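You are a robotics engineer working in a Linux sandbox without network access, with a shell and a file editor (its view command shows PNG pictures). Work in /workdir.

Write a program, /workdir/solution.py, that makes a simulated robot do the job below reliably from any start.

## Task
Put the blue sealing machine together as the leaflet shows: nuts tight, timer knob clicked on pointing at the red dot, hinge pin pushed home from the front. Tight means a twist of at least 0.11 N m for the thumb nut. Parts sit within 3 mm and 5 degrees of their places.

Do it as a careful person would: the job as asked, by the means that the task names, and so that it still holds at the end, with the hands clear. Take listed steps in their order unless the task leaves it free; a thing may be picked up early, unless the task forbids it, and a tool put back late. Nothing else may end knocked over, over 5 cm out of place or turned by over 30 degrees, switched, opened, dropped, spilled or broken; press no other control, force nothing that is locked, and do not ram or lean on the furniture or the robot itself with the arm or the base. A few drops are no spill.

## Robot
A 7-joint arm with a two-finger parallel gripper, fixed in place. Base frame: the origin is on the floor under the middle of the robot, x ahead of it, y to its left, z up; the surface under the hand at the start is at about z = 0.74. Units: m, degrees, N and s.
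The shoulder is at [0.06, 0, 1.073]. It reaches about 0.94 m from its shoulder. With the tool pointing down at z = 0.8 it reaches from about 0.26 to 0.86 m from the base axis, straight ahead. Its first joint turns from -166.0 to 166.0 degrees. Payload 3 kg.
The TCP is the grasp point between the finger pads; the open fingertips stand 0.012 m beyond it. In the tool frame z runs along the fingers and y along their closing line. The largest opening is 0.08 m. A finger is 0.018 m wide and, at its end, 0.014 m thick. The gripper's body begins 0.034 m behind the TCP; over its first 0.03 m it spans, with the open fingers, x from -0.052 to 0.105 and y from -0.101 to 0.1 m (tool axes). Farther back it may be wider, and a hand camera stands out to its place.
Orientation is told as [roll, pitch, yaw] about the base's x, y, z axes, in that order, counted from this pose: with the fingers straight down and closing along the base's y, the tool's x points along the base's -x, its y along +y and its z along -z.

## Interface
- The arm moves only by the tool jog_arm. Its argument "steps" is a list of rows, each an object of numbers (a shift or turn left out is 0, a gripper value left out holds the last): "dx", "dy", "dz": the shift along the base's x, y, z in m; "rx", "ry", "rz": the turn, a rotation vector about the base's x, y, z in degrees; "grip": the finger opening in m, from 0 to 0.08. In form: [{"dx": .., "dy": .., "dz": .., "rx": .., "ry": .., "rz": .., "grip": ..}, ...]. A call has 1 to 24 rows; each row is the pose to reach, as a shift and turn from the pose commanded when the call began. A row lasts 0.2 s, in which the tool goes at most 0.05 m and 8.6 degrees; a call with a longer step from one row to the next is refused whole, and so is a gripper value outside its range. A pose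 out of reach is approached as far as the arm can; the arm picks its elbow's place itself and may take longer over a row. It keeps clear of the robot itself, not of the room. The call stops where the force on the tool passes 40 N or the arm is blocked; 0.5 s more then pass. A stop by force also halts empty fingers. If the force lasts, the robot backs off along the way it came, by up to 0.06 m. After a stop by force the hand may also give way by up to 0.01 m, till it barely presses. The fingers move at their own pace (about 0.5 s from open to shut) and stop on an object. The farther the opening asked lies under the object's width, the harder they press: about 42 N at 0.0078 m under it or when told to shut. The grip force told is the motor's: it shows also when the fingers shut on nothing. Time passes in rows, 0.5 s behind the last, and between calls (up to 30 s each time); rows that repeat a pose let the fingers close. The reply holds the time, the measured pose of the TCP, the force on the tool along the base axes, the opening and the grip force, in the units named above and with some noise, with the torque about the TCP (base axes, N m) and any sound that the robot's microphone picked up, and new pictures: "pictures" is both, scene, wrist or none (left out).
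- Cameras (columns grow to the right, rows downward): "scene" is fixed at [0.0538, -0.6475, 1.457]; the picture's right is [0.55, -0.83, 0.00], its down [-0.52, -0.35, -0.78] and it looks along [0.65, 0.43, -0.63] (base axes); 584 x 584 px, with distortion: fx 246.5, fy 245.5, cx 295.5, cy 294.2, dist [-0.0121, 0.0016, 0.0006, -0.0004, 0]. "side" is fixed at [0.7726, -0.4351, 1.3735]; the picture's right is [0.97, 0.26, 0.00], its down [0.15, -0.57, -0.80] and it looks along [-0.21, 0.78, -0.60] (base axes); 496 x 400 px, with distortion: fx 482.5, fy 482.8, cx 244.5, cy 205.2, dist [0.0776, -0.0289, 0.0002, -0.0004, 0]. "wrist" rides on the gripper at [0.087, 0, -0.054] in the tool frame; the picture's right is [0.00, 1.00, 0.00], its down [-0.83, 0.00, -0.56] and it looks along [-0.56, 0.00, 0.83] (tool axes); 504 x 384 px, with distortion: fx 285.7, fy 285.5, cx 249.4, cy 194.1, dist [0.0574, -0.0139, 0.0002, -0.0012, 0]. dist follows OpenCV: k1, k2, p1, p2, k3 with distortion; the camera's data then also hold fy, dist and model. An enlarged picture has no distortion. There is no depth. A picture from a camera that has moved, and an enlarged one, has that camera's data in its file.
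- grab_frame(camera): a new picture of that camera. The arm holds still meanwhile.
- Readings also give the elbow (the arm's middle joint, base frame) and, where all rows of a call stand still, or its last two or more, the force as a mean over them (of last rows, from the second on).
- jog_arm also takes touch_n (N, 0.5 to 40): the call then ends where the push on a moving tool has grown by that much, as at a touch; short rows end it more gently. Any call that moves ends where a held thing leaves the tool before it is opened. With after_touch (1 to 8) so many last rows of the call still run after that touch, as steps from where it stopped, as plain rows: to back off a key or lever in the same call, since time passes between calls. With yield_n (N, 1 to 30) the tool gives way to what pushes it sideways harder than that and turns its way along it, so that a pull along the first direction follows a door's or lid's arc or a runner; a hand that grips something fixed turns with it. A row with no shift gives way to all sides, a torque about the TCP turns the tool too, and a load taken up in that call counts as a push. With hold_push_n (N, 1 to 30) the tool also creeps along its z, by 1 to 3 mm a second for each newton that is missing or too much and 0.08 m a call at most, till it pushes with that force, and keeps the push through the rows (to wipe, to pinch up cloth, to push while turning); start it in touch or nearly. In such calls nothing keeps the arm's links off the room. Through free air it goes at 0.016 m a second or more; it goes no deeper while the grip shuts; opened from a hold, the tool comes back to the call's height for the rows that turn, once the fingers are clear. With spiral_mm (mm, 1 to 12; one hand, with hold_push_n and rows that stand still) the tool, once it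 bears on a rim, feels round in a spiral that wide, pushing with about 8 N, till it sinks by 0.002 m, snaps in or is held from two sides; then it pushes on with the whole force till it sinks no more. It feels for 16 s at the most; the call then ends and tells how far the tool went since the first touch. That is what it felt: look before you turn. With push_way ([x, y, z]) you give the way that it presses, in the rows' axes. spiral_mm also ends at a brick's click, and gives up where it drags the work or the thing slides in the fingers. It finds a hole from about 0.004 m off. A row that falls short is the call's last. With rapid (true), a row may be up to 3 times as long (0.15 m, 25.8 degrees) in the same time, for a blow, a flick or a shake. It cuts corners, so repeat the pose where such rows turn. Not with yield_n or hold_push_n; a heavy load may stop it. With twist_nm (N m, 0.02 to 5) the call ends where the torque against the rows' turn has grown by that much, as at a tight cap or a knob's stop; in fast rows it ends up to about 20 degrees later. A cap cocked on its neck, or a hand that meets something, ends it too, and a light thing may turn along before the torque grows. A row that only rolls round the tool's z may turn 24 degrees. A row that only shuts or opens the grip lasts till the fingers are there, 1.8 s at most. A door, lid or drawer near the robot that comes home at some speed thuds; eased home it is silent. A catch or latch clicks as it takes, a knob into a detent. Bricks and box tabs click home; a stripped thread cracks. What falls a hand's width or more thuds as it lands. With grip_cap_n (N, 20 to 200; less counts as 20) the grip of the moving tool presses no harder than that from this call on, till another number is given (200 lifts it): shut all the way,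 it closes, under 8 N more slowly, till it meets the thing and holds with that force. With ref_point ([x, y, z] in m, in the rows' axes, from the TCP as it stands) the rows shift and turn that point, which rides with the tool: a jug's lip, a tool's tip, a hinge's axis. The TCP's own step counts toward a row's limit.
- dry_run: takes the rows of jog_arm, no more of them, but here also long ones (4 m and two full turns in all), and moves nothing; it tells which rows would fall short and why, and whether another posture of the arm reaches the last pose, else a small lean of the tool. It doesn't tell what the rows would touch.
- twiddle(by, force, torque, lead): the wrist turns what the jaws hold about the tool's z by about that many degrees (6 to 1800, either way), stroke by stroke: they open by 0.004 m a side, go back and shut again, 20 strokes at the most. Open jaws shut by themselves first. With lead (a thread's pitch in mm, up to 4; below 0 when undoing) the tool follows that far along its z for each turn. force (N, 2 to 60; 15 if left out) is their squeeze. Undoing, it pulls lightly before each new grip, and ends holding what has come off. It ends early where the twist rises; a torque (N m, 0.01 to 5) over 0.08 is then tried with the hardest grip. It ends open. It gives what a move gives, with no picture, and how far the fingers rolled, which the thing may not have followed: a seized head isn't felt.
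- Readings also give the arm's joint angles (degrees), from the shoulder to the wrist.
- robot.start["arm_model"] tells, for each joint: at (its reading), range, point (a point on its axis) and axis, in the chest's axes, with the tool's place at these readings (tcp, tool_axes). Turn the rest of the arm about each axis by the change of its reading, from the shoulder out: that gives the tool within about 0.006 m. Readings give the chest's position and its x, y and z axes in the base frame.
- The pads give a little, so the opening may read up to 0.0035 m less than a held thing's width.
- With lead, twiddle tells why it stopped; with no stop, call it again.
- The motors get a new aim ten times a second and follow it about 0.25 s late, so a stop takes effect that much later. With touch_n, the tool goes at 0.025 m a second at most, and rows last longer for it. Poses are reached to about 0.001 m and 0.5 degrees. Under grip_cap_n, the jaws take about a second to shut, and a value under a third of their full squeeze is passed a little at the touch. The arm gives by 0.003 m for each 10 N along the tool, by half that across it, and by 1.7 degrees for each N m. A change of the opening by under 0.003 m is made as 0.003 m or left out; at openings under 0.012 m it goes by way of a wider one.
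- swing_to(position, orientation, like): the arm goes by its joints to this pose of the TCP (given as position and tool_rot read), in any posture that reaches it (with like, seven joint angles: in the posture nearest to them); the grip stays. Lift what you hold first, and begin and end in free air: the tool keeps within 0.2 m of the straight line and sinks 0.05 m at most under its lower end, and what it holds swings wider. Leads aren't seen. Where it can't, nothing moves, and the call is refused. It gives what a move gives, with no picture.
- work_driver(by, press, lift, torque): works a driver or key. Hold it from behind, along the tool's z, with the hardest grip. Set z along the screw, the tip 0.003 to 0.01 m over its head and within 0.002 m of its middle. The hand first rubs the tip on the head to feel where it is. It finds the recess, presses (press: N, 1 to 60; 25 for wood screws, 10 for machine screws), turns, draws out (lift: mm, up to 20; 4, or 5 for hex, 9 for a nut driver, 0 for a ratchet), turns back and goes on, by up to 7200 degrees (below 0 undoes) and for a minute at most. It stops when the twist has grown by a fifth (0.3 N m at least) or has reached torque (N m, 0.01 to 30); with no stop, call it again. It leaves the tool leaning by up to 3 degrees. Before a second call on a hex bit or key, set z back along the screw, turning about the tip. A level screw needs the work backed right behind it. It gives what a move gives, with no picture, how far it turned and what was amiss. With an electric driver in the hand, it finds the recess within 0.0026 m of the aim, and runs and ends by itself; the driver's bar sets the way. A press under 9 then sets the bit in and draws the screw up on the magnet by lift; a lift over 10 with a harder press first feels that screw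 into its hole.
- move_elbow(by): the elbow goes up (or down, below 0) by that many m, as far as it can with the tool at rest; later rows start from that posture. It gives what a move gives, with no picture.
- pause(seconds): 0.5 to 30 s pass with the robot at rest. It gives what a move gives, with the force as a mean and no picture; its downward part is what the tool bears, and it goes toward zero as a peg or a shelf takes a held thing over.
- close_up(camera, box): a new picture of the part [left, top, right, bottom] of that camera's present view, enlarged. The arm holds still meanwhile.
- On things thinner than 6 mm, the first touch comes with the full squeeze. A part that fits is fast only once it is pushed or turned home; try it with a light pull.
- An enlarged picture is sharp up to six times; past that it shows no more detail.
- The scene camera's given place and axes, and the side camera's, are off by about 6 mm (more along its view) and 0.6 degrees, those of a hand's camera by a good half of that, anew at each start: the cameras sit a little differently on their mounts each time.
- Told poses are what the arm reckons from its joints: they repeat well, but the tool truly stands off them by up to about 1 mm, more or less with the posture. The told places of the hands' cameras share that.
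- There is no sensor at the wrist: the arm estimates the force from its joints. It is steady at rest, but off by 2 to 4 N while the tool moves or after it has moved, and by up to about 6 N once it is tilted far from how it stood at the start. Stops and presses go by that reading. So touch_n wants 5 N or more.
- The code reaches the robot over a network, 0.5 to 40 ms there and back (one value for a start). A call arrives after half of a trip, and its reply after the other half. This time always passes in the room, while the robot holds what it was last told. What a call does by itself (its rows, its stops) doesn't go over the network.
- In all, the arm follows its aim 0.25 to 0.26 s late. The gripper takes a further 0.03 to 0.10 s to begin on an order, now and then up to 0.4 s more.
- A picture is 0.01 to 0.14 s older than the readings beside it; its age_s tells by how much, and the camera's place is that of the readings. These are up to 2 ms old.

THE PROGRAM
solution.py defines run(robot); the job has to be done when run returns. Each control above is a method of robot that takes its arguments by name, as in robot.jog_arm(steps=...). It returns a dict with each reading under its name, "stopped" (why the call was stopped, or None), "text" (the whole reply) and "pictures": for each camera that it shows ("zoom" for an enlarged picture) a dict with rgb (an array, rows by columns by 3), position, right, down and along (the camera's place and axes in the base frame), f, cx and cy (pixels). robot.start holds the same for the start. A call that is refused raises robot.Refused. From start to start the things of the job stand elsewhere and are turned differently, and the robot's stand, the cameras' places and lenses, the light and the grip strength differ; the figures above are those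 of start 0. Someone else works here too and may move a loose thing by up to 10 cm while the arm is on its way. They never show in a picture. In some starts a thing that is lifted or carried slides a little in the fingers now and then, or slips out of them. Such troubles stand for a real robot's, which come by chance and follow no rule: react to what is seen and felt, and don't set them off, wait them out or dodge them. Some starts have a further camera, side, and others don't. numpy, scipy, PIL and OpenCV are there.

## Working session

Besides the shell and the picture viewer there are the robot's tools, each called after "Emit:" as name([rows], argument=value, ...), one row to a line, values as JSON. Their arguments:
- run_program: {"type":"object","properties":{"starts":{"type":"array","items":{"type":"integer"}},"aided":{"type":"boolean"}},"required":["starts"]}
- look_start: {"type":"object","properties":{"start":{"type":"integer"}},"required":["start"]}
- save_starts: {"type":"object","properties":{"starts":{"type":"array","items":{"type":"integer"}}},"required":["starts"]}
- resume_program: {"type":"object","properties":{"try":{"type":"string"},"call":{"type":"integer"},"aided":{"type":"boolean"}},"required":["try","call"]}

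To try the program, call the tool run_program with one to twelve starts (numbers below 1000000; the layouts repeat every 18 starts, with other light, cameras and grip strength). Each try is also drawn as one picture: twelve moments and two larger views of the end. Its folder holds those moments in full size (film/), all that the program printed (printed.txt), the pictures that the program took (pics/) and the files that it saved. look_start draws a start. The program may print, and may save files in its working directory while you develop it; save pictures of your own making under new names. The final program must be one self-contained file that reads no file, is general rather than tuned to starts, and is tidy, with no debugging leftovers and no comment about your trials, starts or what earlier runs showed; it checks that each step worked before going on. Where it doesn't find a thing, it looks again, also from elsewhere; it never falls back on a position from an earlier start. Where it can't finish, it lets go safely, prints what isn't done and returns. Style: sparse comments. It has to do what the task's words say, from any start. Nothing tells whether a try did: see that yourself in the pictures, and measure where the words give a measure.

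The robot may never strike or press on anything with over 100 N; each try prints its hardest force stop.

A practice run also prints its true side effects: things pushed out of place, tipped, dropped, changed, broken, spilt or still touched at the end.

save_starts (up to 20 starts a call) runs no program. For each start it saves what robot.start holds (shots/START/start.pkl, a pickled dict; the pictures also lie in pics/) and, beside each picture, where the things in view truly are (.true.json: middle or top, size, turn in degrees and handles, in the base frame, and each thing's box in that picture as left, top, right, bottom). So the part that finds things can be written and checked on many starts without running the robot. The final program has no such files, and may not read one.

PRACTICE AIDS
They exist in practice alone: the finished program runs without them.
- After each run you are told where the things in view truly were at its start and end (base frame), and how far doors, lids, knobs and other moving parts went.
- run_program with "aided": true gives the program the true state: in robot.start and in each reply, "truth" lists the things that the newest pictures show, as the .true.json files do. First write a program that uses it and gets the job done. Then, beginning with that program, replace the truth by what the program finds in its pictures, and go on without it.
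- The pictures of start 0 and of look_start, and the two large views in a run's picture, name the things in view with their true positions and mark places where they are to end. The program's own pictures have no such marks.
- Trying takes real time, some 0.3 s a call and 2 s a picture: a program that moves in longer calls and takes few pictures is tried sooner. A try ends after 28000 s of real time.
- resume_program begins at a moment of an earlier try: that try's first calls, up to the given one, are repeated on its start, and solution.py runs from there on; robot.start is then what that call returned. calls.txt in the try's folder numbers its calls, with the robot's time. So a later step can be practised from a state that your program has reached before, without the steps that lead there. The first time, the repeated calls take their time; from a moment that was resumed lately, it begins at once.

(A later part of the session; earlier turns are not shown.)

Emit:
run_program(starts=[300,301,302,303,304,305,306,307,308,309,310,311])

```text
start 300: the program ran to its end; ended at 931 s after 768 calls; force stops 0; side effects: none; picture: runs/063_start300/film.png
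truly, at the start (base frame, m): sealer base middle [0.735, 0.113, 0.788], turned -93.0 degrees; insulating bar middle [0.732, 0.486, 0.754], turned -22.0 degrees; heating wire middle [0.697, 0.402, 0.753], turned -22.0 degrees; wire cover middle [0.714, 0.443, 0.756], turned -22.0 degrees; clamp plate middle [0.748, 0.525, 0.753], turned -22.0 degrees; clamp plate middle [0.682, 0.364, 0.753], turned -22.0 degrees; pressing arm middle [0.497, 0.192, 0.755], turned -150.0 degrees; hinge pin middle [0.515, -0.019, 0.767], turned -112.0 degrees; thumb nut middle [0.586, -0.005, 0.747], turned 93.0 degrees; thumb nut middle [0.508, -0.095, 0.747], turned 78.0 degrees; thumb nut middle [0.629, -0.099, 0.747], turned 93.0 degrees; thumb nut middle [0.815, -0.065, 0.747], turned 79.0 degrees; timer knob middle [0.737, -0.1, 0.748], turned 9.0 degrees; pin block middle [0.515, -0.019, 0.761], turned -112.0 degrees
truly, at the end (base frame, m): sealer base middle [0.732, 0.113, 0.788], turned -94.0 degrees; insulating bar middle [0.73, 0.093, 0.8], turned 86.0 degrees; heating wire middle [0.73, 0.093, 0.804], turned 86.0 degrees; wire cover middle [0.73, 0.093, 0.802], turned 86.0 degrees; clamp plate middle [0.706, 0.094, 0.801], turned 86.0 degrees; clamp plate middle [0.756, 0.091, 0.801], turned 86.0 degrees; pressing arm middle [0.731, 0.101, 0.822], turned -94.0 degrees; hinge pin middle [0.736, 0.238, 0.825], turned -94.0 degrees; thumb nut middle [0.709, 0.15, 0.81], turned 62.0 degrees; thumb nut middle [0.752, 0.036, 0.81], turned 13.0 degrees; thumb nut middle [0.76, 0.146, 0.81], turned 70.0 degrees; thumb nut middle [0.701, 0.04, 0.81], turned 56.0 degrees; timer knob middle [0.694, -0.016, 0.807], turned -93.0 degrees; sealer leaflet middle [0.924, 0.173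, 0.873], turned -91.0 degrees; parts rest middle [0.715, 0.444, 0.746], turned -112.0 degrees; pin block middle [0.515, -0.019, 0.761], turned -112.0 degrees

start 301: the program ran to its end; ended at 868 s after 748 calls; force stops 0; side effects: none; picture: runs/063_start301/film.png
truly, at the start (base frame, m): sealer base middle [0.711, 0.101, 0.788], turned 80.0 degrees; insulating bar middle [0.671, 0.457, 0.754], turned 7.0 degrees; heating wire middle [0.683, 0.367, 0.753], turned 7.0 degrees; wire cover middle [0.677, 0.411, 0.756], turned 7.0 degrees; clamp plate middle [0.666, 0.5, 0.753], turned 7.0 degrees; clamp plate middle [0.688, 0.326, 0.753], turned 7.0 degrees; pressing arm middle [0.567, 0.076, 0.755], turned 95.0 degrees; hinge pin middle [0.542, -0.138, 0.767], turned -113.0 degrees; thumb nut middle [0.687, -0.093, 0.747], turned 98.0 degrees; thumb nut middle [0.799, -0.178, 0.747], turned 98.0 degrees; thumb nut middle [0.739, -0.096, 0.747], turned 60.0 degrees; thumb nut middle [0.711, -0.207, 0.747], turned 120.0 degrees; timer knob middle [0.83, -0.134, 0.748], turned -11.0 degrees
truly, at the end (base frame, m): sealer base middle [0.706, 0.102, 0.788], turned 81.0 degrees; insulating bar middle [0.71, 0.121, 0.8], turned 81.0 degrees; heating wire middle [0.709, 0.121, 0.804], turned 81.0 degrees; wire cover middle [0.71, 0.121, 0.802], turned 81.0 degrees; clamp plate middle [0.735, 0.117, 0.801], turned 81.0 degrees; clamp plate middle [0.685, 0.125, 0.801], turned 81.0 degrees; pressing arm middle [0.708, 0.113, 0.822], turned 81.0 degrees; hinge pin middle [0.691, -0.022, 0.825], turned 81.0 degrees; thumb nut middle [0.693, 0.18, 0.81], turned 29.0 degrees; thumb nut middle [0.743, 0.172, 0.81], turned 84.0 degrees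; thumb nut middle [0.675, 0.071, 0.81], turned 57.0 degrees; thumb nut middle [0.726, 0.063, 0.81], turned 93.0 degrees; timer knob middle [0.756, 0.227, 0.807], turned 80.0 degrees; pin block middle [0.542, -0.139, 0.761], turned -113.0 degrees; sealer leaflet middle [0.944, 0.134, 0.873], turned -92.0 degrees; short divider middle [0.65, -0.316, 0.759], turned -90.0 degrees

start 302: the program ran to its end; ended at 420 s after 213 calls; force stops 0; side effects: none; picture: runs/063_start302/film.png
truly, at the start (base frame, m): sealer base middle [0.778, 0.097, 0.788], turned -102.0 degrees; insulating bar middle [0.756, 0.437, 0.754], turned -1.0 degrees; heating wire middle [0.754, 0.346, 0.753], turned -1.0 degrees; wire cover middle [0.755, 0.391, 0.756], turned -1.0 degrees; clamp plate middle [0.757, 0.48, 0.753], turned -1.0 degrees; clamp plate middle [0.753, 0.305, 0.753], turned -1.0 degrees; pressing arm middle [0.603, 0.093, 0.755], turned -66.0 degrees; hinge pin middle [0.68, -0.217, 0.767], turned -88.0 degrees; thumb nut middle [0.625, -0.098, 0.747], turned 63.0 degrees; thumb nut middle [0.572, -0.129, 0.747], turned 108.0 degrees; thumb nut middle [0.682, -0.144, 0.747], turned 105.0 degrees; thumb nut middle [0.724, -0.113, 0.747], turned 126.0 degrees; timer knob middle [0.813, -0.093, 0.748], turned -65.0 degrees
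truly, at the end (base frame, m): sealer base middle [0.778, 0.097, 0.788], turned -102.0 degrees; insulating bar middle [0.774, 0.077, 0.8], turned 78.0 degrees; heating wire middle [0.774, 0.077, 0.804], turned 78.0 degrees; wire cover middle [0.744, 0.083, 0.808], turned 78.0 degrees; clamp plate middle [0.757, 0.48, 0.753], turned -1.0 degrees; clamp plate middle [0.753, 0.305, 0.753], turned -1.0 degrees; pressing arm middle [0.603, 0.093, 0.755], turned -66.0 degrees; hinge pin middle [0.68, -0.217, 0.767], turned -88.0 degrees; thumb nut middle [0.625, -0.098, 0.747], turned 63.0 degrees; thumb nut middle [0.572, -0.129, 0.747], turned 108.0 degrees; thumb nut middle [0.682, -0.144, 0.747], turned 105.0 degrees; thumb nut middle [0.724, -0.113, 0.747], turned 126.0 degrees; timer knob middle [0.813, -0.093, 0.748], turned -65.0 degrees
Gave up: no wire cover is to be seen. Not fitted: wire cover, clamp plate, clamp plate, thumb nut, thumb nut, thumb nut, thumb nut, timer knob, pressing arm, hinge pin.

start 303: the program ran to its end; ended at 997 s after 781 calls; force stops 0; side effects: none; picture: runs/063_start303/film.png
truly, at the start (base frame, m): sealer base middle [0.697, 0.226, 0.788], turned -98.0 degrees; insulating bar middle [0.624, 0.594, 0.754], turned 7.0 degrees; heating wire middle [0.636, 0.504, 0.753], turned 7.0 degrees; wire cover middle [0.63, 0.549, 0.756], turned 7.0 degrees; clamp plate middle [0.618, 0.637, 0.753], turned 7.0 degrees; clamp plate middle [0.641, 0.463, 0.753], turned 7.0 degrees; pressing arm middle [0.458, 0.278, 0.755], turned -159.0 degrees; hinge pin middle [0.507, 0.024, 0.767], turned -102.0 degrees; thumb nut middle [0.564, 0.106, 0.747], turned 126.0 degrees; thumb nut middle [0.621, 0.029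, 0.747], turned 118.0 degrees; thumb nut middle [0.69, 0.044, 0.747], turned 69.0 degrees; thumb nut middle [0.672, -0.023, 0.747], turned 114.0 degrees; timer knob middle [0.801, 0.049, 0.748], turned -155.0 degrees; pin block middle [0.507, 0.023, 0.761], turned -102.0 degrees; tartlet insert middle [0.525, -0.166, 0.751], turned -91.0 degrees; short divider middle [0.6, -0.166, 0.759], turned -90.0 degrees
truly, at the end (base frame, m): sealer base middle [0.698, 0.226, 0.788], turned -98.0 degrees; insulating bar middle [0.695, 0.206, 0.8], turned 82.0 degrees; heating wire middle [0.695, 0.207, 0.804], turned 82.0 degrees; wire cover middle [0.695, 0.207, 0.802], turned 82.0 degrees; clamp plate middle [0.67, 0.209, 0.801], turned 83.0 degrees; clamp plate middle [0.72, 0.203, 0.801], turned 83.0 degrees; pressing arm middle [0.696, 0.215, 0.822], turned -98.0 degrees; hinge pin middle [0.71, 0.351, 0.825], turned -98.0 degrees; thumb nut middle [0.713, 0.148, 0.81], turned 100.0 degrees; thumb nut middle [0.677, 0.264, 0.81], turned 138.0 degrees; thumb nut middle [0.662, 0.155, 0.81], turned 154.0 degrees; thumb nut middle [0.727, 0.257, 0.81], turned 88.0 degrees; timer knob middle [0.651, 0.1, 0.807], turned -97.0 degrees; sealer leaflet middle [0.91, 0.358, 0.873], turned -84.0 degrees; parts rest middle [0.63, 0.55, 0.746], turned -83.0 degrees; pin block middle [0.507, 0.024, 0.761], turned -102.0 degrees

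start 304: the program ran to its end; ended at 977 s after 825 calls; force stops 0; side effects: none; picture: runs/063_start304/film.png
truly, at the start (base frame, m): sealer base middle [0.744, 0.343, 0.788], turned 92.0 degrees; insulating bar middle [0.566, 0.663, 0.754], turned 2.0 degrees; heating wire middle [0.569, 0.572, 0.753], turned 2.0 degrees; wire cover middle [0.567, 0.617, 0.756], turned 2.0 degrees; clamp plate middle [0.565, 0.706, 0.753], turned 2.0 degrees; clamp plate middle [0.57, 0.532, 0.753], turned 2.0 degrees; pressing arm middle [0.519, 0.348, 0.755], turned -145.0 degrees; hinge pin middle [0.517, 0.188, 0.767], turned -114.0 degrees; thumb nut middle [0.649, 0.206, 0.747], turned 94.0 degrees; thumb nut middle [0.616, 0.108, 0.747], turned 84.0 degrees; thumb nut middle [0.627, 0.159, 0.747], turned 88.0 degrees; thumb nut middle [0.574, 0.115, 0.747], turned 43.0 degrees; timer knob middle [0.716, 0.086, 0.748], turned -82.0 degrees; pin block middle [0.517, 0.187, 0.761], turned -114.0 degrees
truly, at the end (base frame, m): sealer base middle [0.742, 0.343, 0.788], turned 93.0 degrees; insulating bar middle [0.742, 0.363, 0.8], turned 93.0 degrees; heating wire middle [0.742, 0.364, 0.804], turned 93.0 degrees; wire cover middle [0.742, 0.364, 0.802], turned 92.0 degrees; clamp plate middle [0.767, 0.364, 0.801], turned 93.0 degrees; clamp plate middle [0.716, 0.362, 0.801], turned 93.0 degrees; pressing arm middle [0.742, 0.355, 0.822], turned 93.0 degrees; hinge pin middle [0.753, 0.219, 0.825], turned 93.0 degrees; thumb nut middle [0.764, 0.42, 0.81], turned 66.0 degrees; thumb nut middle [0.77, 0.31, 0.81], turned 78.0 degrees; thumb nut middle [0.719, 0.307, 0.81], turned 60.0 degrees; thumb nut middle [0.713, 0.417, 0.81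], turned 3.0 degrees; timer knob middle [0.765, 0.476, 0.807], turned 95.0 degrees; sealer leaflet middle [0.915, 0.356, 0.873], turned -87.0 degrees; pin block middle [0.517, 0.187, 0.761], turned -114.0 degrees; long divider middle [0.68, -0.066, 0.759], turned -90.0 degrees

start 305: the program ran to its end; ended at 898 s after 736 calls; force stops 0; side effects: none; picture: runs/063_start305/film.png
truly, at the start (base frame, m): sealer base middle [0.721, 0.131, 0.788], turned -101.0 degrees; insulating bar middle [0.624, 0.508, 0.754], turned 21.0 degrees; heating wire middle [0.657, 0.423, 0.753], turned 21.0 degrees; wire cover middle [0.64, 0.465, 0.756], turned 21.0 degrees; clamp plate middle [0.608, 0.548, 0.753], turned 21.0 degrees; clamp plate middle [0.672, 0.385, 0.753], turned 21.0 degrees; pressing arm middle [0.546, 0.151, 0.755], turned -83.0 degrees; hinge pin middle [0.452, 0.013, 0.767], turned -96.0 degrees; thumb nut middle [0.6, -0.07, 0.747], turned 85.0 degrees; thumb nut middle [0.491, -0.083, 0.747], turned -97.0 degrees; thumb nut middle [0.616, 0.011, 0.747], turned 86.0 degrees; thumb nut middle [0.708, -0.133, 0.747], turned 124.0 degrees; timer knob middle [0.791, -0.075, 0.748], turned 100.0 degrees; pin block middle [0.452, 0.012, 0.761], turned -96.0 degrees
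truly, at the end (base frame, m): sealer base middle [0.717, 0.132, 0.788], turned -102.0 degrees; insulating bar middle [0.712, 0.113, 0.8], turned 78.0 degrees; heating wire middle [0.712, 0.113, 0.804], turned 78.0 degrees; wire cover middle [0.712, 0.113, 0.802], turned 78.0 degrees; clamp plate middle [0.688, 0.117, 0.801], turned 78.0 degrees; clamp plate middle [0.737, 0.107, 0.801], turned 78.0 degrees; pressing arm middle [0.715, 0.12, 0.822], turned -102.0 degrees; hinge pin middle [0.739, 0.255, 0.825], turned -102.0 degrees; thumb nut middle [0.699, 0.172, 0.81], turned 71.0 degrees; thumb nut middle [0.726, 0.053, 0.81], turned -82.0 degrees; thumb nut middle [0.749, 0.161, 0.81], turned 91.0 degrees; thumb nut middle [0.676, 0.064, 0.81], turned 96.0 degrees; timer knob middle [0.661, 0.01, 0.807], turned -102.0 degrees; sealer leaflet middle [0.923, 0.181, 0.873], turned -93.0 degrees; parts rest middle [0.64, 0.466, 0.746], turned -69.0 degrees; pin block middle [0.452, 0.013, 0.761], turned -96.0 degrees

start 306: the program ran to its end; ended at 898 s after 756 calls; force stops 0; side effects: none; picture: runs/063_start306/film.png
truly, at the start (base frame, m): sealer base middle [0.695, 0.236, 0.788], turned -102.0 degrees; insulating bar middle [0.606, 0.602, 0.754], turned 13.0 degrees; heating wire middle [0.626, 0.514, 0.753], turned 13.0 degrees; wire cover middle [0.616, 0.557, 0.756], turned 13.0 degrees; clamp plate middle [0.596, 0.644, 0.753], turned 13.0 degrees; clamp plate middle [0.635, 0.474, 0.753], turned 13.0 degrees; pressing arm middle [0.471, 0.321, 0.755], turned -85.0 degrees; hinge pin middle [0.485, 0.108, 0.767], turned -60.0 degrees; thumb nut middle [0.556, 0.1, 0.747], turned 87.0 degrees; thumb nut middle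 [0.585, 0.044, 0.747], turned 86.0 degrees; thumb nut middle [0.65, 0.011, 0.747], turned 88.0 degrees; thumb nut middle [0.607, -0.009, 0.747], turned 116.0 degrees; timer knob middle [0.834, 0.109, 0.748], turned -80.0 degrees; pin block middle [0.485, 0.108, 0.761], turned -60.0 degrees; tartlet insert middle [0.525, -0.166, 0.751], turned -91.0 degrees; short divider middle [0.6, -0.166, 0.759], turned -90.0 degrees
truly, at the end (base frame, m): sealer base middle [0.699, 0.236, 0.788], turned -102.0 degrees; insulating bar middle [0.695, 0.216, 0.8], turned 78.0 degrees; heating wire middle [0.695, 0.216, 0.804], turned 78.0 degrees; wire cover middle [0.696, 0.216, 0.802], turned 78.0 degrees; clamp plate middle [0.67, 0.22, 0.801], turned 78.0 degrees; clamp plate middle [0.72, 0.21, 0.801], turned 78.0 degrees; pressing arm middle [0.697, 0.224, 0.822], turned -102.0 degrees; hinge pin middle [0.72, 0.359, 0.825], turned -102.0 degrees; thumb nut middle [0.708, 0.157, 0.81], turned 99.0 degrees; thumb nut middle [0.681, 0.275, 0.81], turned 87.0 degrees; thumb nut middle [0.659, 0.167, 0.81], turned 62.0 degrees; thumb nut middle [0.731, 0.265, 0.81], turned 106.0 degrees; timer knob middle [0.644, 0.113, 0.807], turned -101.0 degrees; sealer leaflet middle [0.908, 0.366, 0.873], turned -84.0 degrees; parts rest middle [0.616, 0.558, 0.746], turned -77.0 degrees; pin block middle [0.485, 0.108, 0.761], turned -60.0 degrees

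start 307: the program ran to its end; ended at 953 s after 800 calls; force stops 0; side effects: none; picture: runs/063_start307/film.png
truly, at the start (base frame, m): sealer base middle [0.793, 0.1, 0.788], turned -88.0 degrees; insulating bar middle [0.721, 0.46, 0.754], turned -7.0 degrees; heating wire middle [0.71, 0.369, 0.753], turned -7.0 degrees; wire cover middle [0.715, 0.414, 0.756], turned -7.0 degrees; clamp plate middle [0.726, 0.502, 0.753], turned -7.0 degrees; clamp plate middle [0.705, 0.328, 0.753], turned -7.0 degrees; pressing arm middle [0.57, 0.099, 0.755], turned -131.0 degrees; hinge pin middle [0.582, -0.143, 0.767], turned -75.0 degrees; thumb nut middle [0.598, -0.064, 0.747], turned -91.0 degrees; thumb nut middle [0.646, -0.158, 0.747], turned 78.0 degrees; thumb nut middle [0.654, -0.099, 0.747], turned 115.0 degrees; thumb nut middle [0.709, -0.069, 0.747], turned 89.0 degrees; timer knob middle [0.784, -0.103, 0.748], turned -63.0 degrees; pin block middle [0.582, -0.143, 0.761], turned -75.0 degrees
truly, at the end (base frame, m): sealer base middle [0.789, 0.099, 0.788], turned -89.0 degrees; insulating bar middle [0.789, 0.079, 0.8], turned 91.0 degrees; heating wire middle [0.789, 0.079, 0.804], turned 91.0 degrees; wire cover middle [0.789, 0.079, 0.802], turned 91.0 degrees; clamp plate middle [0.765, 0.078, 0.801], turned 91.0 degrees; clamp plate middle [0.815, 0.08, 0.801], turned 91.0 degrees; pressing arm middle [0.79, 0.088, 0.822], turned -89.0 degrees; hinge pin middle [0.783, 0.223, 0.825], turned -89.0 degrees; thumb nut middle [0.816, 0.024, 0.81], turned -140.0 degrees; thumb nut middle [0.814, 0.134, 0.81], turned 76.0 degrees; thumb nut middle [0.763, 0.133, 0.81], turned 100.0 degrees; thumb nut middle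 [0.765, 0.023, 0.81], turned 16.0 degrees; timer knob middle [0.763, -0.033, 0.807], turned -89.0 degrees; parts rest middle [0.717, 0.416, 0.746], turned -97.0 degrees; sealer leaflet middle [0.967, 0.06, 0.873], turned -86.0 degrees; pin block middle [0.582, -0.143, 0.761], turned -76.0 degrees

start 308: the program ran to its end; ended at 870 s after 734 calls; force stops 0; side effects: none; picture: runs/063_start308/film.png
truly, at the start (base frame, m): sealer base middle [0.446, 0.659, 0.788], turned -48.0 degrees; insulating bar middle [0.132, 0.749, 0.754], turned 48.0 degrees; heating wire middle [0.2, 0.688, 0.753], turned 48.0 degrees; wire cover middle [0.167, 0.718, 0.756], turned 48.0 degrees; clamp plate middle [0.101, 0.778, 0.753], turned 48.0 degrees; clamp plate middle [0.23, 0.661, 0.753], turned 48.0 degrees; pressing arm middle [0.295, 0.504, 0.755], turned -165.0 degrees; hinge pin middle [0.508, 0.438, 0.767], turned -66.0 degrees; thumb nut middle [0.425, 0.448, 0.747], turned 140.0 degrees; thumb nut middle [0.571, 0.372, 0.747], turned 155.0 degrees; thumb nut middle [0.667, 0.583, 0.747], turned 104.0 degrees; thumb nut middle [0.621, 0.597, 0.747], turned -119.0 degrees; timer knob middle [0.67, 0.511, 0.748], turned 34.0 degrees; tartlet insert middle [0.63, 0.254, 0.751], turned -46.0 degrees; short divider middle [0.683, 0.307, 0.759], turned -45.0 degrees; tartlet insert middle [0.775, 0.109, 0.751], turned -43.0 degrees
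truly, at the end (base frame, m): sealer base middle [0.445, 0.659, 0.788], turned -48.0 degrees; insulating bar middle [0.458, 0.643, 0.8], turned 132.0 degrees; heating wire middle [0.458, 0.644, 0.804], turned 132.0 degrees; wire cover middle [0.458, 0.644, 0.802], turned 131.0 degrees; clamp plate middle [0.44, 0.627, 0.801], turned 131.0 degrees; clamp plate middle [0.478, 0.66, 0.801], turned 132.0 degrees; pressing arm middle [0.454, 0.65, 0.822], turned -49.0 degrees; hinge pin middle [0.359, 0.749, 0.825], turned -49.0 degrees; thumb nut middle [0.514, 0.619, 0.81], turned 171.0 degrees; thumb nut middle [0.403, 0.668, 0.81], turned 124.0 degrees; thumb nut middle [0.476, 0.586, 0.81], turned 127.0 degrees; thumb nut middle [0.441, 0.702, 0.81], turned -101.0 degrees; timer knob middle [0.511, 0.541, 0.807], turned -48.0 degrees; parts rest middle [0.166, 0.719, 0.746], turned -42.0 degrees; sealer leaflet middle [0.545, 0.875, 0.873], turned -53.0 degrees; pin block middle [0.508, 0.438, 0.761], turned -66.0 degrees

start 309: the program ran to its end; ended at 941 s after 770 calls; force stops 3, the hardest at 40 N; side effects: none; picture: runs/063_start309/film.png
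truly, at the start (base frame, m): sealer base middle [0.491, 0.127, 0.788], turned 84.0 degrees; insulating bar middle [0.652, 0.52, 0.754], turned -14.0 degrees; heating wire middle [0.629, 0.431, 0.753], turned -14.0 degrees; wire cover middle [0.64, 0.475, 0.756], turned -14.0 degrees; clamp plate middle [0.663, 0.561, 0.753], turned -14.0 degrees; clamp plate middle [0.619, 0.392, 0.753], turned -14.0 degrees; pressing arm middle [0.753, 0.168, 0.755], turned -111.0 degrees; hinge pin middle [0.615, 0.004, 0.767], turned -72.0 degrees; thumb nut middle [0.654, 0.08, 0.747], turned 65.0 degrees; thumb nut middle [0.687, -0.069, 0.747], turned 78.0 degrees; thumb nut middle [0.737, -0.012, 0.747], turned 21.0 degrees; thumb nut middle [0.855, -0.072, 0.747], turned 123.0 degrees; timer knob middle [0.891, -0.029, 0.748], turned -171.0 degrees; pin block middle [0.616, 0.004, 0.761], turned -72.0 degrees
truly, at the end (base frame, m): sealer base middle [0.491, 0.127, 0.788], turned 83.0 degrees; insulating bar middle [0.494, 0.147, 0.8], turned 83.0 degrees; heating wire middle [0.494, 0.147, 0.804], turned 83.0 degrees; wire cover middle [0.494, 0.148, 0.802], turned 82.0 degrees; clamp plate middle [0.519, 0.143, 0.801], turned 83.0 degrees; clamp plate middle [0.469, 0.15, 0.801], turned 83.0 degrees; pressing arm middle [0.493, 0.139, 0.822], turned 82.0 degrees; hinge pin middle [0.479, 0.003, 0.825], turned 83.0 degrees; thumb nut middle [0.475, 0.205, 0.81], turned 48.0 degrees; thumb nut middle [0.512, 0.089, 0.81], turned 77.0 degrees; thumb nut middle [0.461, 0.096, 0.81], turned -6.0 degrees; thumb nut middle [0.526, 0.198, 0.81], turned 136.0 degrees; timer knob middle [0.537, 0.253, 0.807], turned 83.0 degrees; pin block middle [0.616, 0.004, 0.761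], turned -72.0 degrees; tartlet insert middle [0.575, -0.216, 0.751], turned -91.0 degrees; short divider middle [0.65, -0.216, 0.759], turned -90.0 degrees

start 310: the program ran to its end; ended at 372 s after 207 calls; force stops 0; side effects: none; picture: runs/063_start310/film.png
truly, at the start (base frame, m): sealer base middle [0.709, 0.1, 0.788], turned -91.0 degrees; insulating bar middle [0.667, 0.455, 0.754], turned 16.0 degrees; heating wire middle [0.692, 0.368, 0.753], turned 16.0 degrees; wire cover middle [0.679, 0.411, 0.756], turned 16.0 degrees; clamp plate middle [0.656, 0.497, 0.753], turned 16.0 degrees; clamp plate middle [0.703, 0.328, 0.753], turned 16.0 degrees; pressing arm middle [0.513, 0.088, 0.755], turned -131.0 degrees; hinge pin middle [0.593, -0.178, 0.767], turned -69.0 degrees; thumb nut middle [0.628, -0.109, 0.747], turned 96.0 degrees; thumb nut middle [0.575, -0.119, 0.747], turned 93.0 degrees; thumb nut middle [0.866, -0.073, 0.747], turned 99.0 degrees; thumb nut middle [0.756, -0.139, 0.747], turned 92.0 degrees; timer knob middle [0.907, -0.072, 0.748], turned -72.0 degrees; pin block middle [0.594, -0.179, 0.761], turned -69.0 degrees
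truly, at the end (base frame, m): sealer base middle [0.709, 0.1, 0.788], turned -91.0 degrees; insulating bar middle [0.709, 0.08, 0.8], turned 89.0 degrees; heating wire middle [0.709, 0.08, 0.804], turned -90.0 degrees; wire cover middle [0.821, 0.099, 0.744], turned 95.0 degrees; clamp plate middle [0.656, 0.497, 0.753], turned 16.0 degrees; clamp plate middle [0.703, 0.328, 0.753], turned 16.0 degrees; pressing arm middle [0.513, 0.088, 0.755], turned -131.0 degrees; hinge pin middle [0.593, -0.178, 0.767], turned -69.0 degrees; thumb nut middle [0.628, -0.109, 0.747], turned 96.0 degrees; thumb nut middle [0.575, -0.119, 0.747], turned 93.0 degrees; thumb nut middle [0.866, -0.073, 0.747], turned 99.0 degrees; thumb nut middle [0.756, -0.139, 0.747], turned 92.0 degrees; timer knob middle [0.907, -0.072, 0.748], turned -72.0 degrees; sealer leaflet middle [0.926, 0.219, 0.873], turned -85.0 degrees; pin block middle [0.594, -0.179, 0.761], turned -69.0 degrees; parts rest middle [0.679, 0.412, 0.746], turned -74.0 degrees
Gave up: the wire cover can't be taken as it lies. Not fitted: wire cover, clamp plate, clamp plate, thumb nut, thumb nut, thumb nut, thumb nut, timer knob, pressing arm, hinge pin.

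start 311: the program ran to its end; ended at 914 s after 745 calls; force stops 0; side effects: none; picture: runs/063_start311/film.png
truly, at the start (base frame, m): sealer base middle [0.743, 0.34, 0.788], turned -90.0 degrees; insulating bar middle [0.561, 0.641, 0.754], turned -10.0 degrees; heating wire middle [0.545, 0.552, 0.753], turned -10.0 degrees; wire cover middle [0.553, 0.596, 0.756], turned -10.0 degrees; clamp plate middle [0.568, 0.684, 0.753], turned -10.0 degrees; clamp plate middle [0.538, 0.511, 0.753], turned -10.0 degrees; pressing arm middle [0.523, 0.291, 0.755], turned 143.0 degrees; hinge pin middle [0.53, 0.13, 0.767], turned -102.0 degrees; thumb nut middle [0.61, 0.142, 0.747], turned 164.0 degrees; thumb nut middle [0.591, 0.06, 0.747], turned 100.0 degrees; thumb nut middle [0.804, 0.147, 0.747], turned 110.0 degrees; thumb nut middle [0.653, 0.07, 0.747], turned 84.0 degrees; timer knob middle [0.727, 0.139, 0.748], turned -65.0 degrees; tartlet insert middle [0.525, -0.066, 0.751], turned -91.0 degrees; short divider middle [0.6, -0.066, 0.759], turned -90.0 degrees; short divider middle [0.64, -0.066, 0.759], turned -90.0 degrees
truly, at the end (base frame, m): sealer base middle [0.743, 0.34, 0.788], turned -91.0 degrees; insulating bar middle [0.742, 0.32, 0.8], turned 89.0 degrees; heating wire middle [0.742, 0.32, 0.804], turned 89.0 degrees; wire cover middle [0.742, 0.321, 0.802], turned 89.0 degrees; clamp plate middle [0.718, 0.32, 0.801], turned 89.0 degrees; clamp plate middle [0.768, 0.32, 0.801], turned 89.0 degrees; pressing arm middle [0.743, 0.328, 0.822], turned -91.0 degrees; hinge pin middle [0.74, 0.465, 0.825], turned -91.0 degrees; thumb nut middle [0.718, 0.376, 0.81], turned 129.0 degrees; thumb nut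 middle [0.767, 0.265, 0.81], turned 113.0 degrees; thumb nut middle [0.716, 0.266, 0.81], turned 124.0 degrees; thumb nut middle [0.769, 0.375, 0.81], turned 53.0 degrees; timer knob middle [0.712, 0.21, 0.807], turned -91.0 degrees; sealer leaflet middle [0.916, 0.395, 0.873], turned -86.0 degrees; parts rest middle [0.553, 0.597, 0.746], turned -100.0 degrees; pin block middle [0.53, 0.13, 0.761], turned -102.0 degrees
```

```bash
cd /workdir; for s in 302 310 309; do echo == $s; grep -nE "left the tool|limit|blocked" runs/063_start$s/calls.txt | cut -c1-220; done; head -5 runs/063_start302/calls.txt | cut -c1-250; ls runs/063_start302 runs/063_start302/pics | head -30; cat /tmp/mm.py; for s in 300 301 303 304 305 306 307 308 311; do echo $s $(grep -c "left the tool" runs/063_start$s/calls.txt); done
```

```text
== 302
== 310
== 309
1 3.2 s jog_arm
2 3.2 s grab_frame
3 7.5 s jog_arm
4 7.5 s grab_frame
5 11.1 s jog_arm
runs/063_start302:
calls.txt
film
film.png
pics
printed.txt
solution.py

runs/063_start302/pics:
000_scene.json
000_scene.png
000_side.json
000_side.png
000_wrist.json
000_wrist.png
002_wrist.json
002_wrist.png
005_wrist.json
005_wrist.png
007_wrist.json
007_wrist.png
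010_wrist.json
010_wrist.png
012_wrist.json
012_wrist.png
016_wrist.json
016_wrist.png
019_wrist.json
019_wrist.png
023_wrist.json
import cv2,numpy as np,glob,sys
fs=sorted(glob.glob(f'runs/{sys.argv[1]}/pics/*_wrist.png'),key=lambda p:int(p.split('/')[-1].split('_')[0]))
print(len(fs)); fs=fs[int(sys.argv[2]):int(sys.argv[3]) or None]
ims=[]
for n in fs:
    im=cv2.imread(n); im=cv2.resize(im,(420,320)); cv2.putText(im,n.split('/')[-1],(5,18),0,0.6,(0,255,255),2); ims.append(im)
ims+=[0*ims[0]]*(-len(ims)%3)
cv2.imwrite('pics/m.png',np.vstack([np.hstack(ims[i:i+3]) for i in range(0,len(ims),3)]))
300 0
301 0
303 0
304 0
305 0
306 0
307 0
308 0
311 0
```

View /workdir/runs/063_start302/film.png

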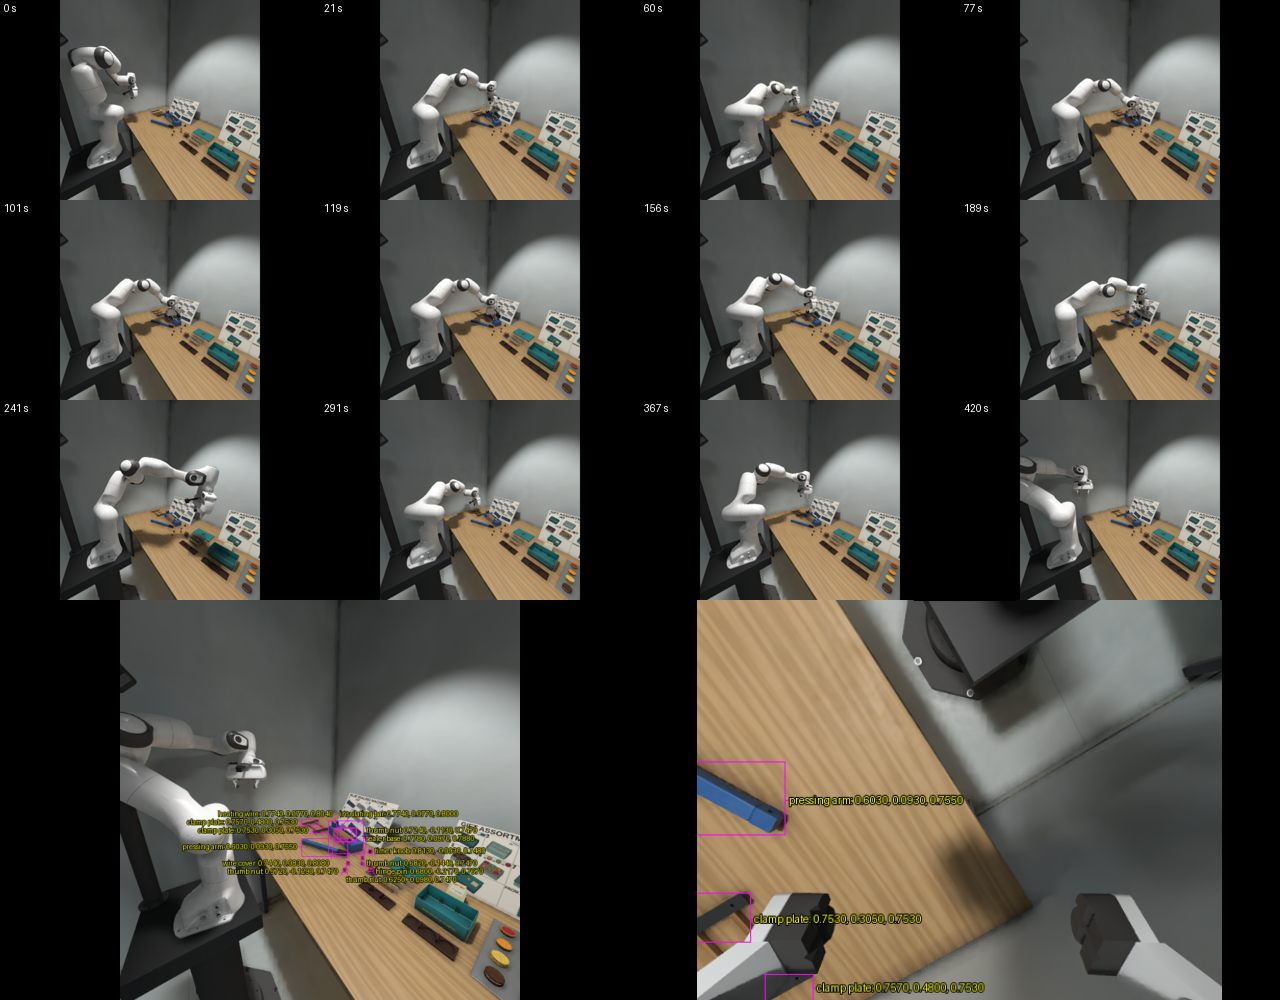

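```bash
cd /workdir && ls runs/063_start302/pics/*wrist.png | sed 's/.*\///;s/_wrist.png//' | tr '\n' ' '; python /tmp/mm.py 063_start302 22 34
```

```text
000 002 005 007 010 012 016 019 023 026 031 033 041 045 050 056 060 062 069 074 081 087 091 093 100 105 110 115 119 122 127 129 132 136 140 144 148 152 154 157 160 164 166 169 171 173 176 178 180 183 185 187 189 192 194 197 201 203 205 208 210 213 217 219 221 223 226 228 230 232 235 237 239 241 243 246 248 77
```

View /workdir/pics/m.png

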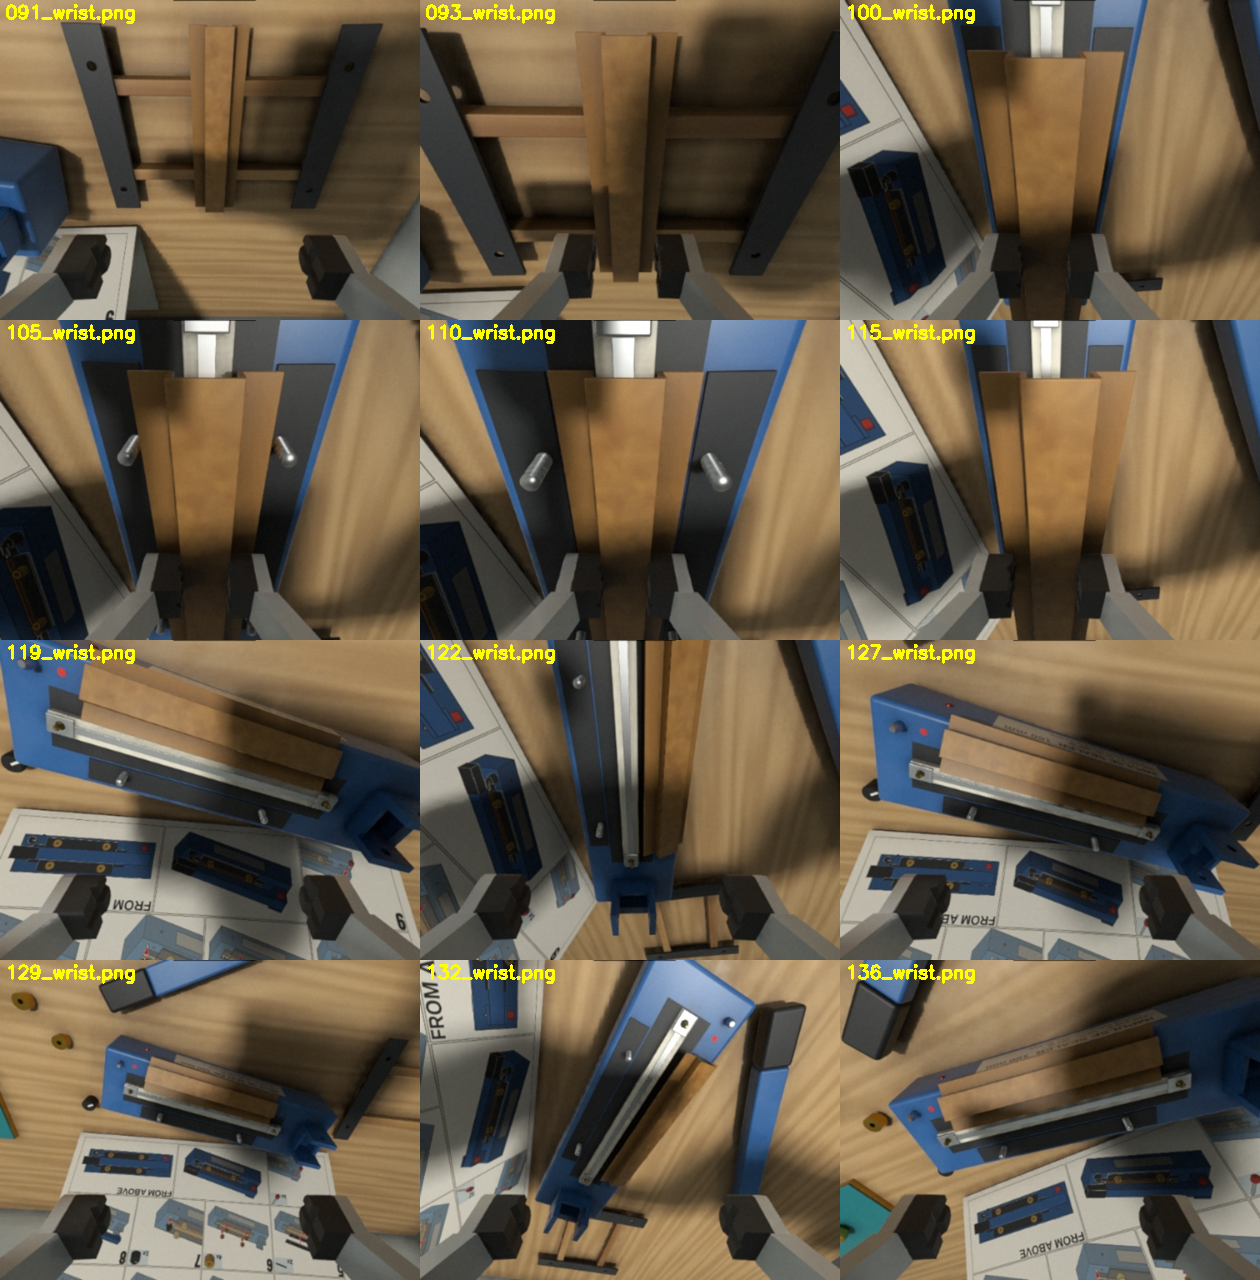

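```bash
cd /workdir && ls runs/063_start302/pics | grep png | sed -n '38,56p' | tr '\n' ' '; sed -n '96,122p' runs/063_start302/calls.txt | tr '\n' ';'; python - <<'E'
import cv2,numpy as np,glob
P='runs/063_start302/pics/'
fs=[f for f in sorted(glob.glob(P+'*.png')) if 110<=int(f.split('/')[-1][:3])<=117]
ims=[]
for n in fs:
    im=cv2.resize(cv2.imread(n),(630,480)); cv2.putText(im,n.split('/')[-1],(5,18),0,0.6,(0,255,255),2); ims.append(im)
ims+=[0*ims[0]]*(-len(ims)%2)
cv2.imwrite('pics/m.png',np.vstack([np.hstack(ims[i:i+2]) for i in range(0,len(ims),2)]))
E
```

```text
081_wrist.png 082_zoom.png 083_zoom.png 087_wrist.png 088_zoom.png 091_wrist.png 093_wrist.png 094_zoom.png 100_wrist.png 101_zoom.png 102_zoom.png 105_wrist.png 106_zoom.png 107_zoom.png 110_wrist.png 111_zoom.png 112_zoom.png 115_wrist.png 116_zoom.png 96 122.5 s jog_arm;97 124.0 s jog_arm;98 124.0 s grab_frame;99 124.0 s close_up;100 127.9 s jog_arm;101 127.9 s grab_frame;102 128.0 s close_up;103 131.8 s jog_arm;104 131.8 s grab_frame;105 131.8 s close_up;106 132.9 s jog_arm;107 136.2 s jog_arm;108 136.2 s grab_frame;109 140.4 s jog_arm;110 140.4 s grab_frame;111 147.2 s jog_arm;112 147.2 s grab_frame;113 154.9 s jog_arm;114 155.6 s jog_arm;115 155.6 s grab_frame;116 161.8 s jog_arm;117 164.9 s jog_arm;118 164.9 s grab_frame;119 172.3 s jog_arm;120 177.0 s jog_arm;121 177.0 s grab_frame;122 184.4 s jog_arm;
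```

View /workdir/pics/m.png

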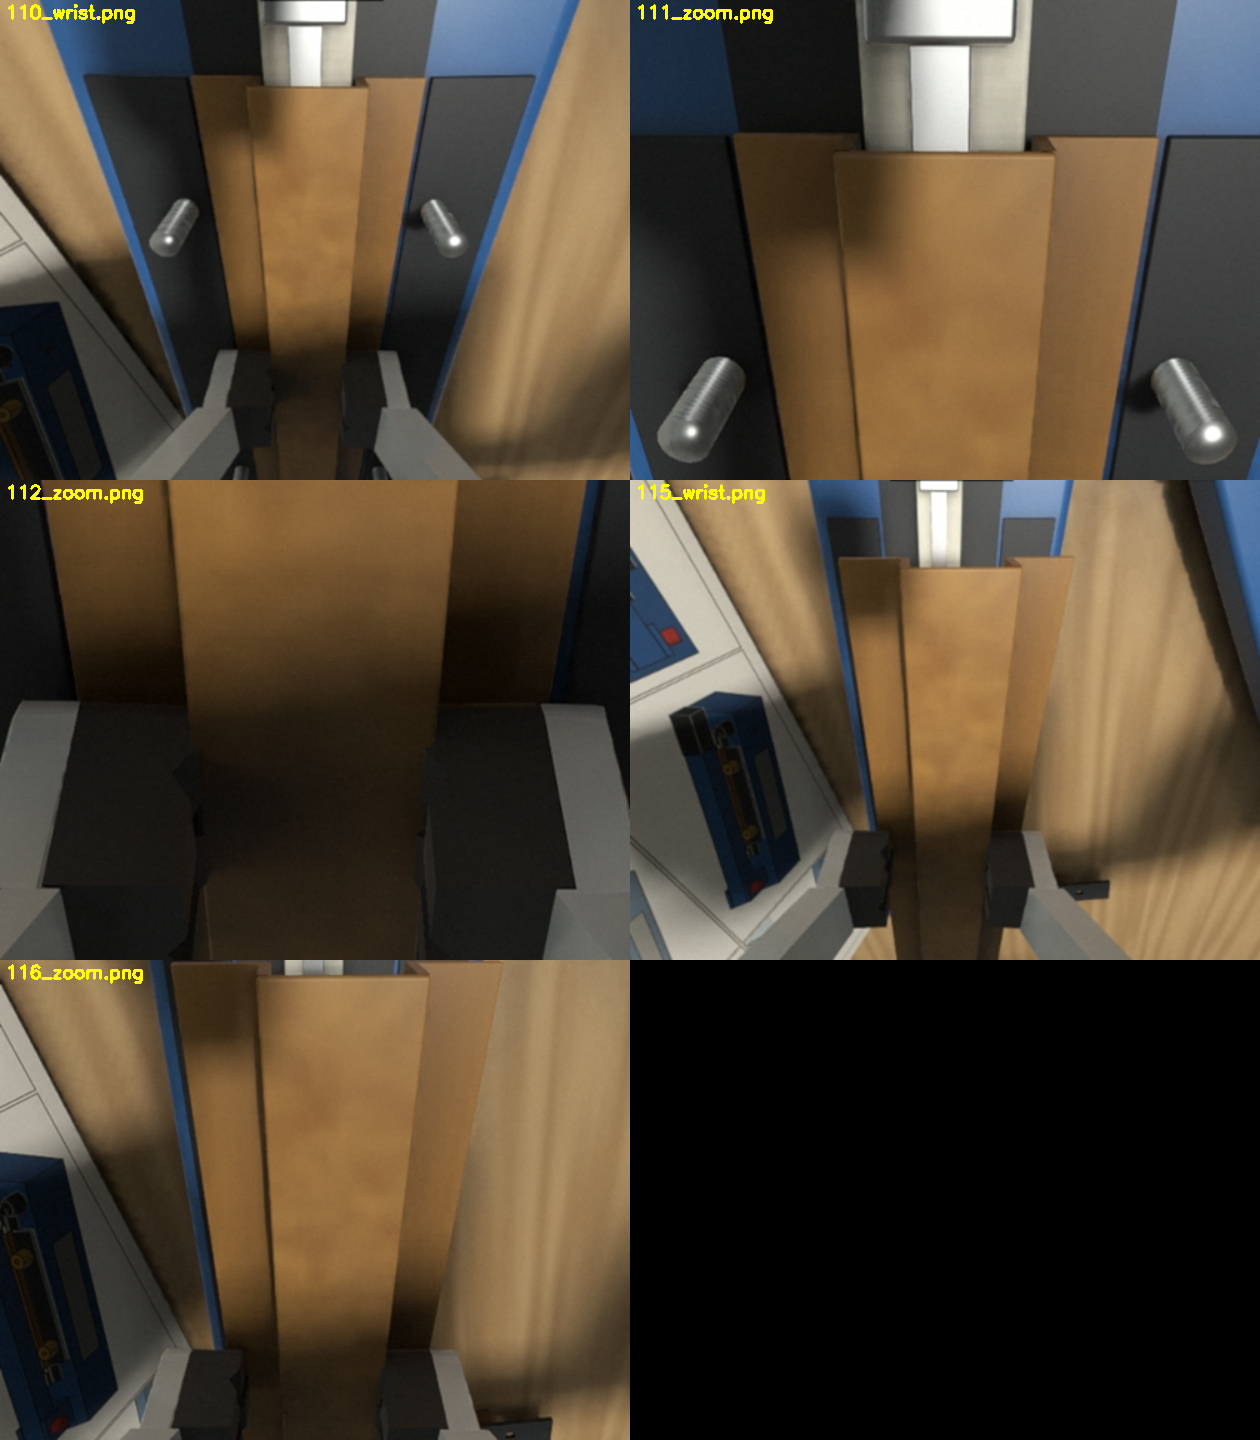

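```bash
cd /workdir && python /tmp/mm.py 063_start310 22 34
```

```text
71
```

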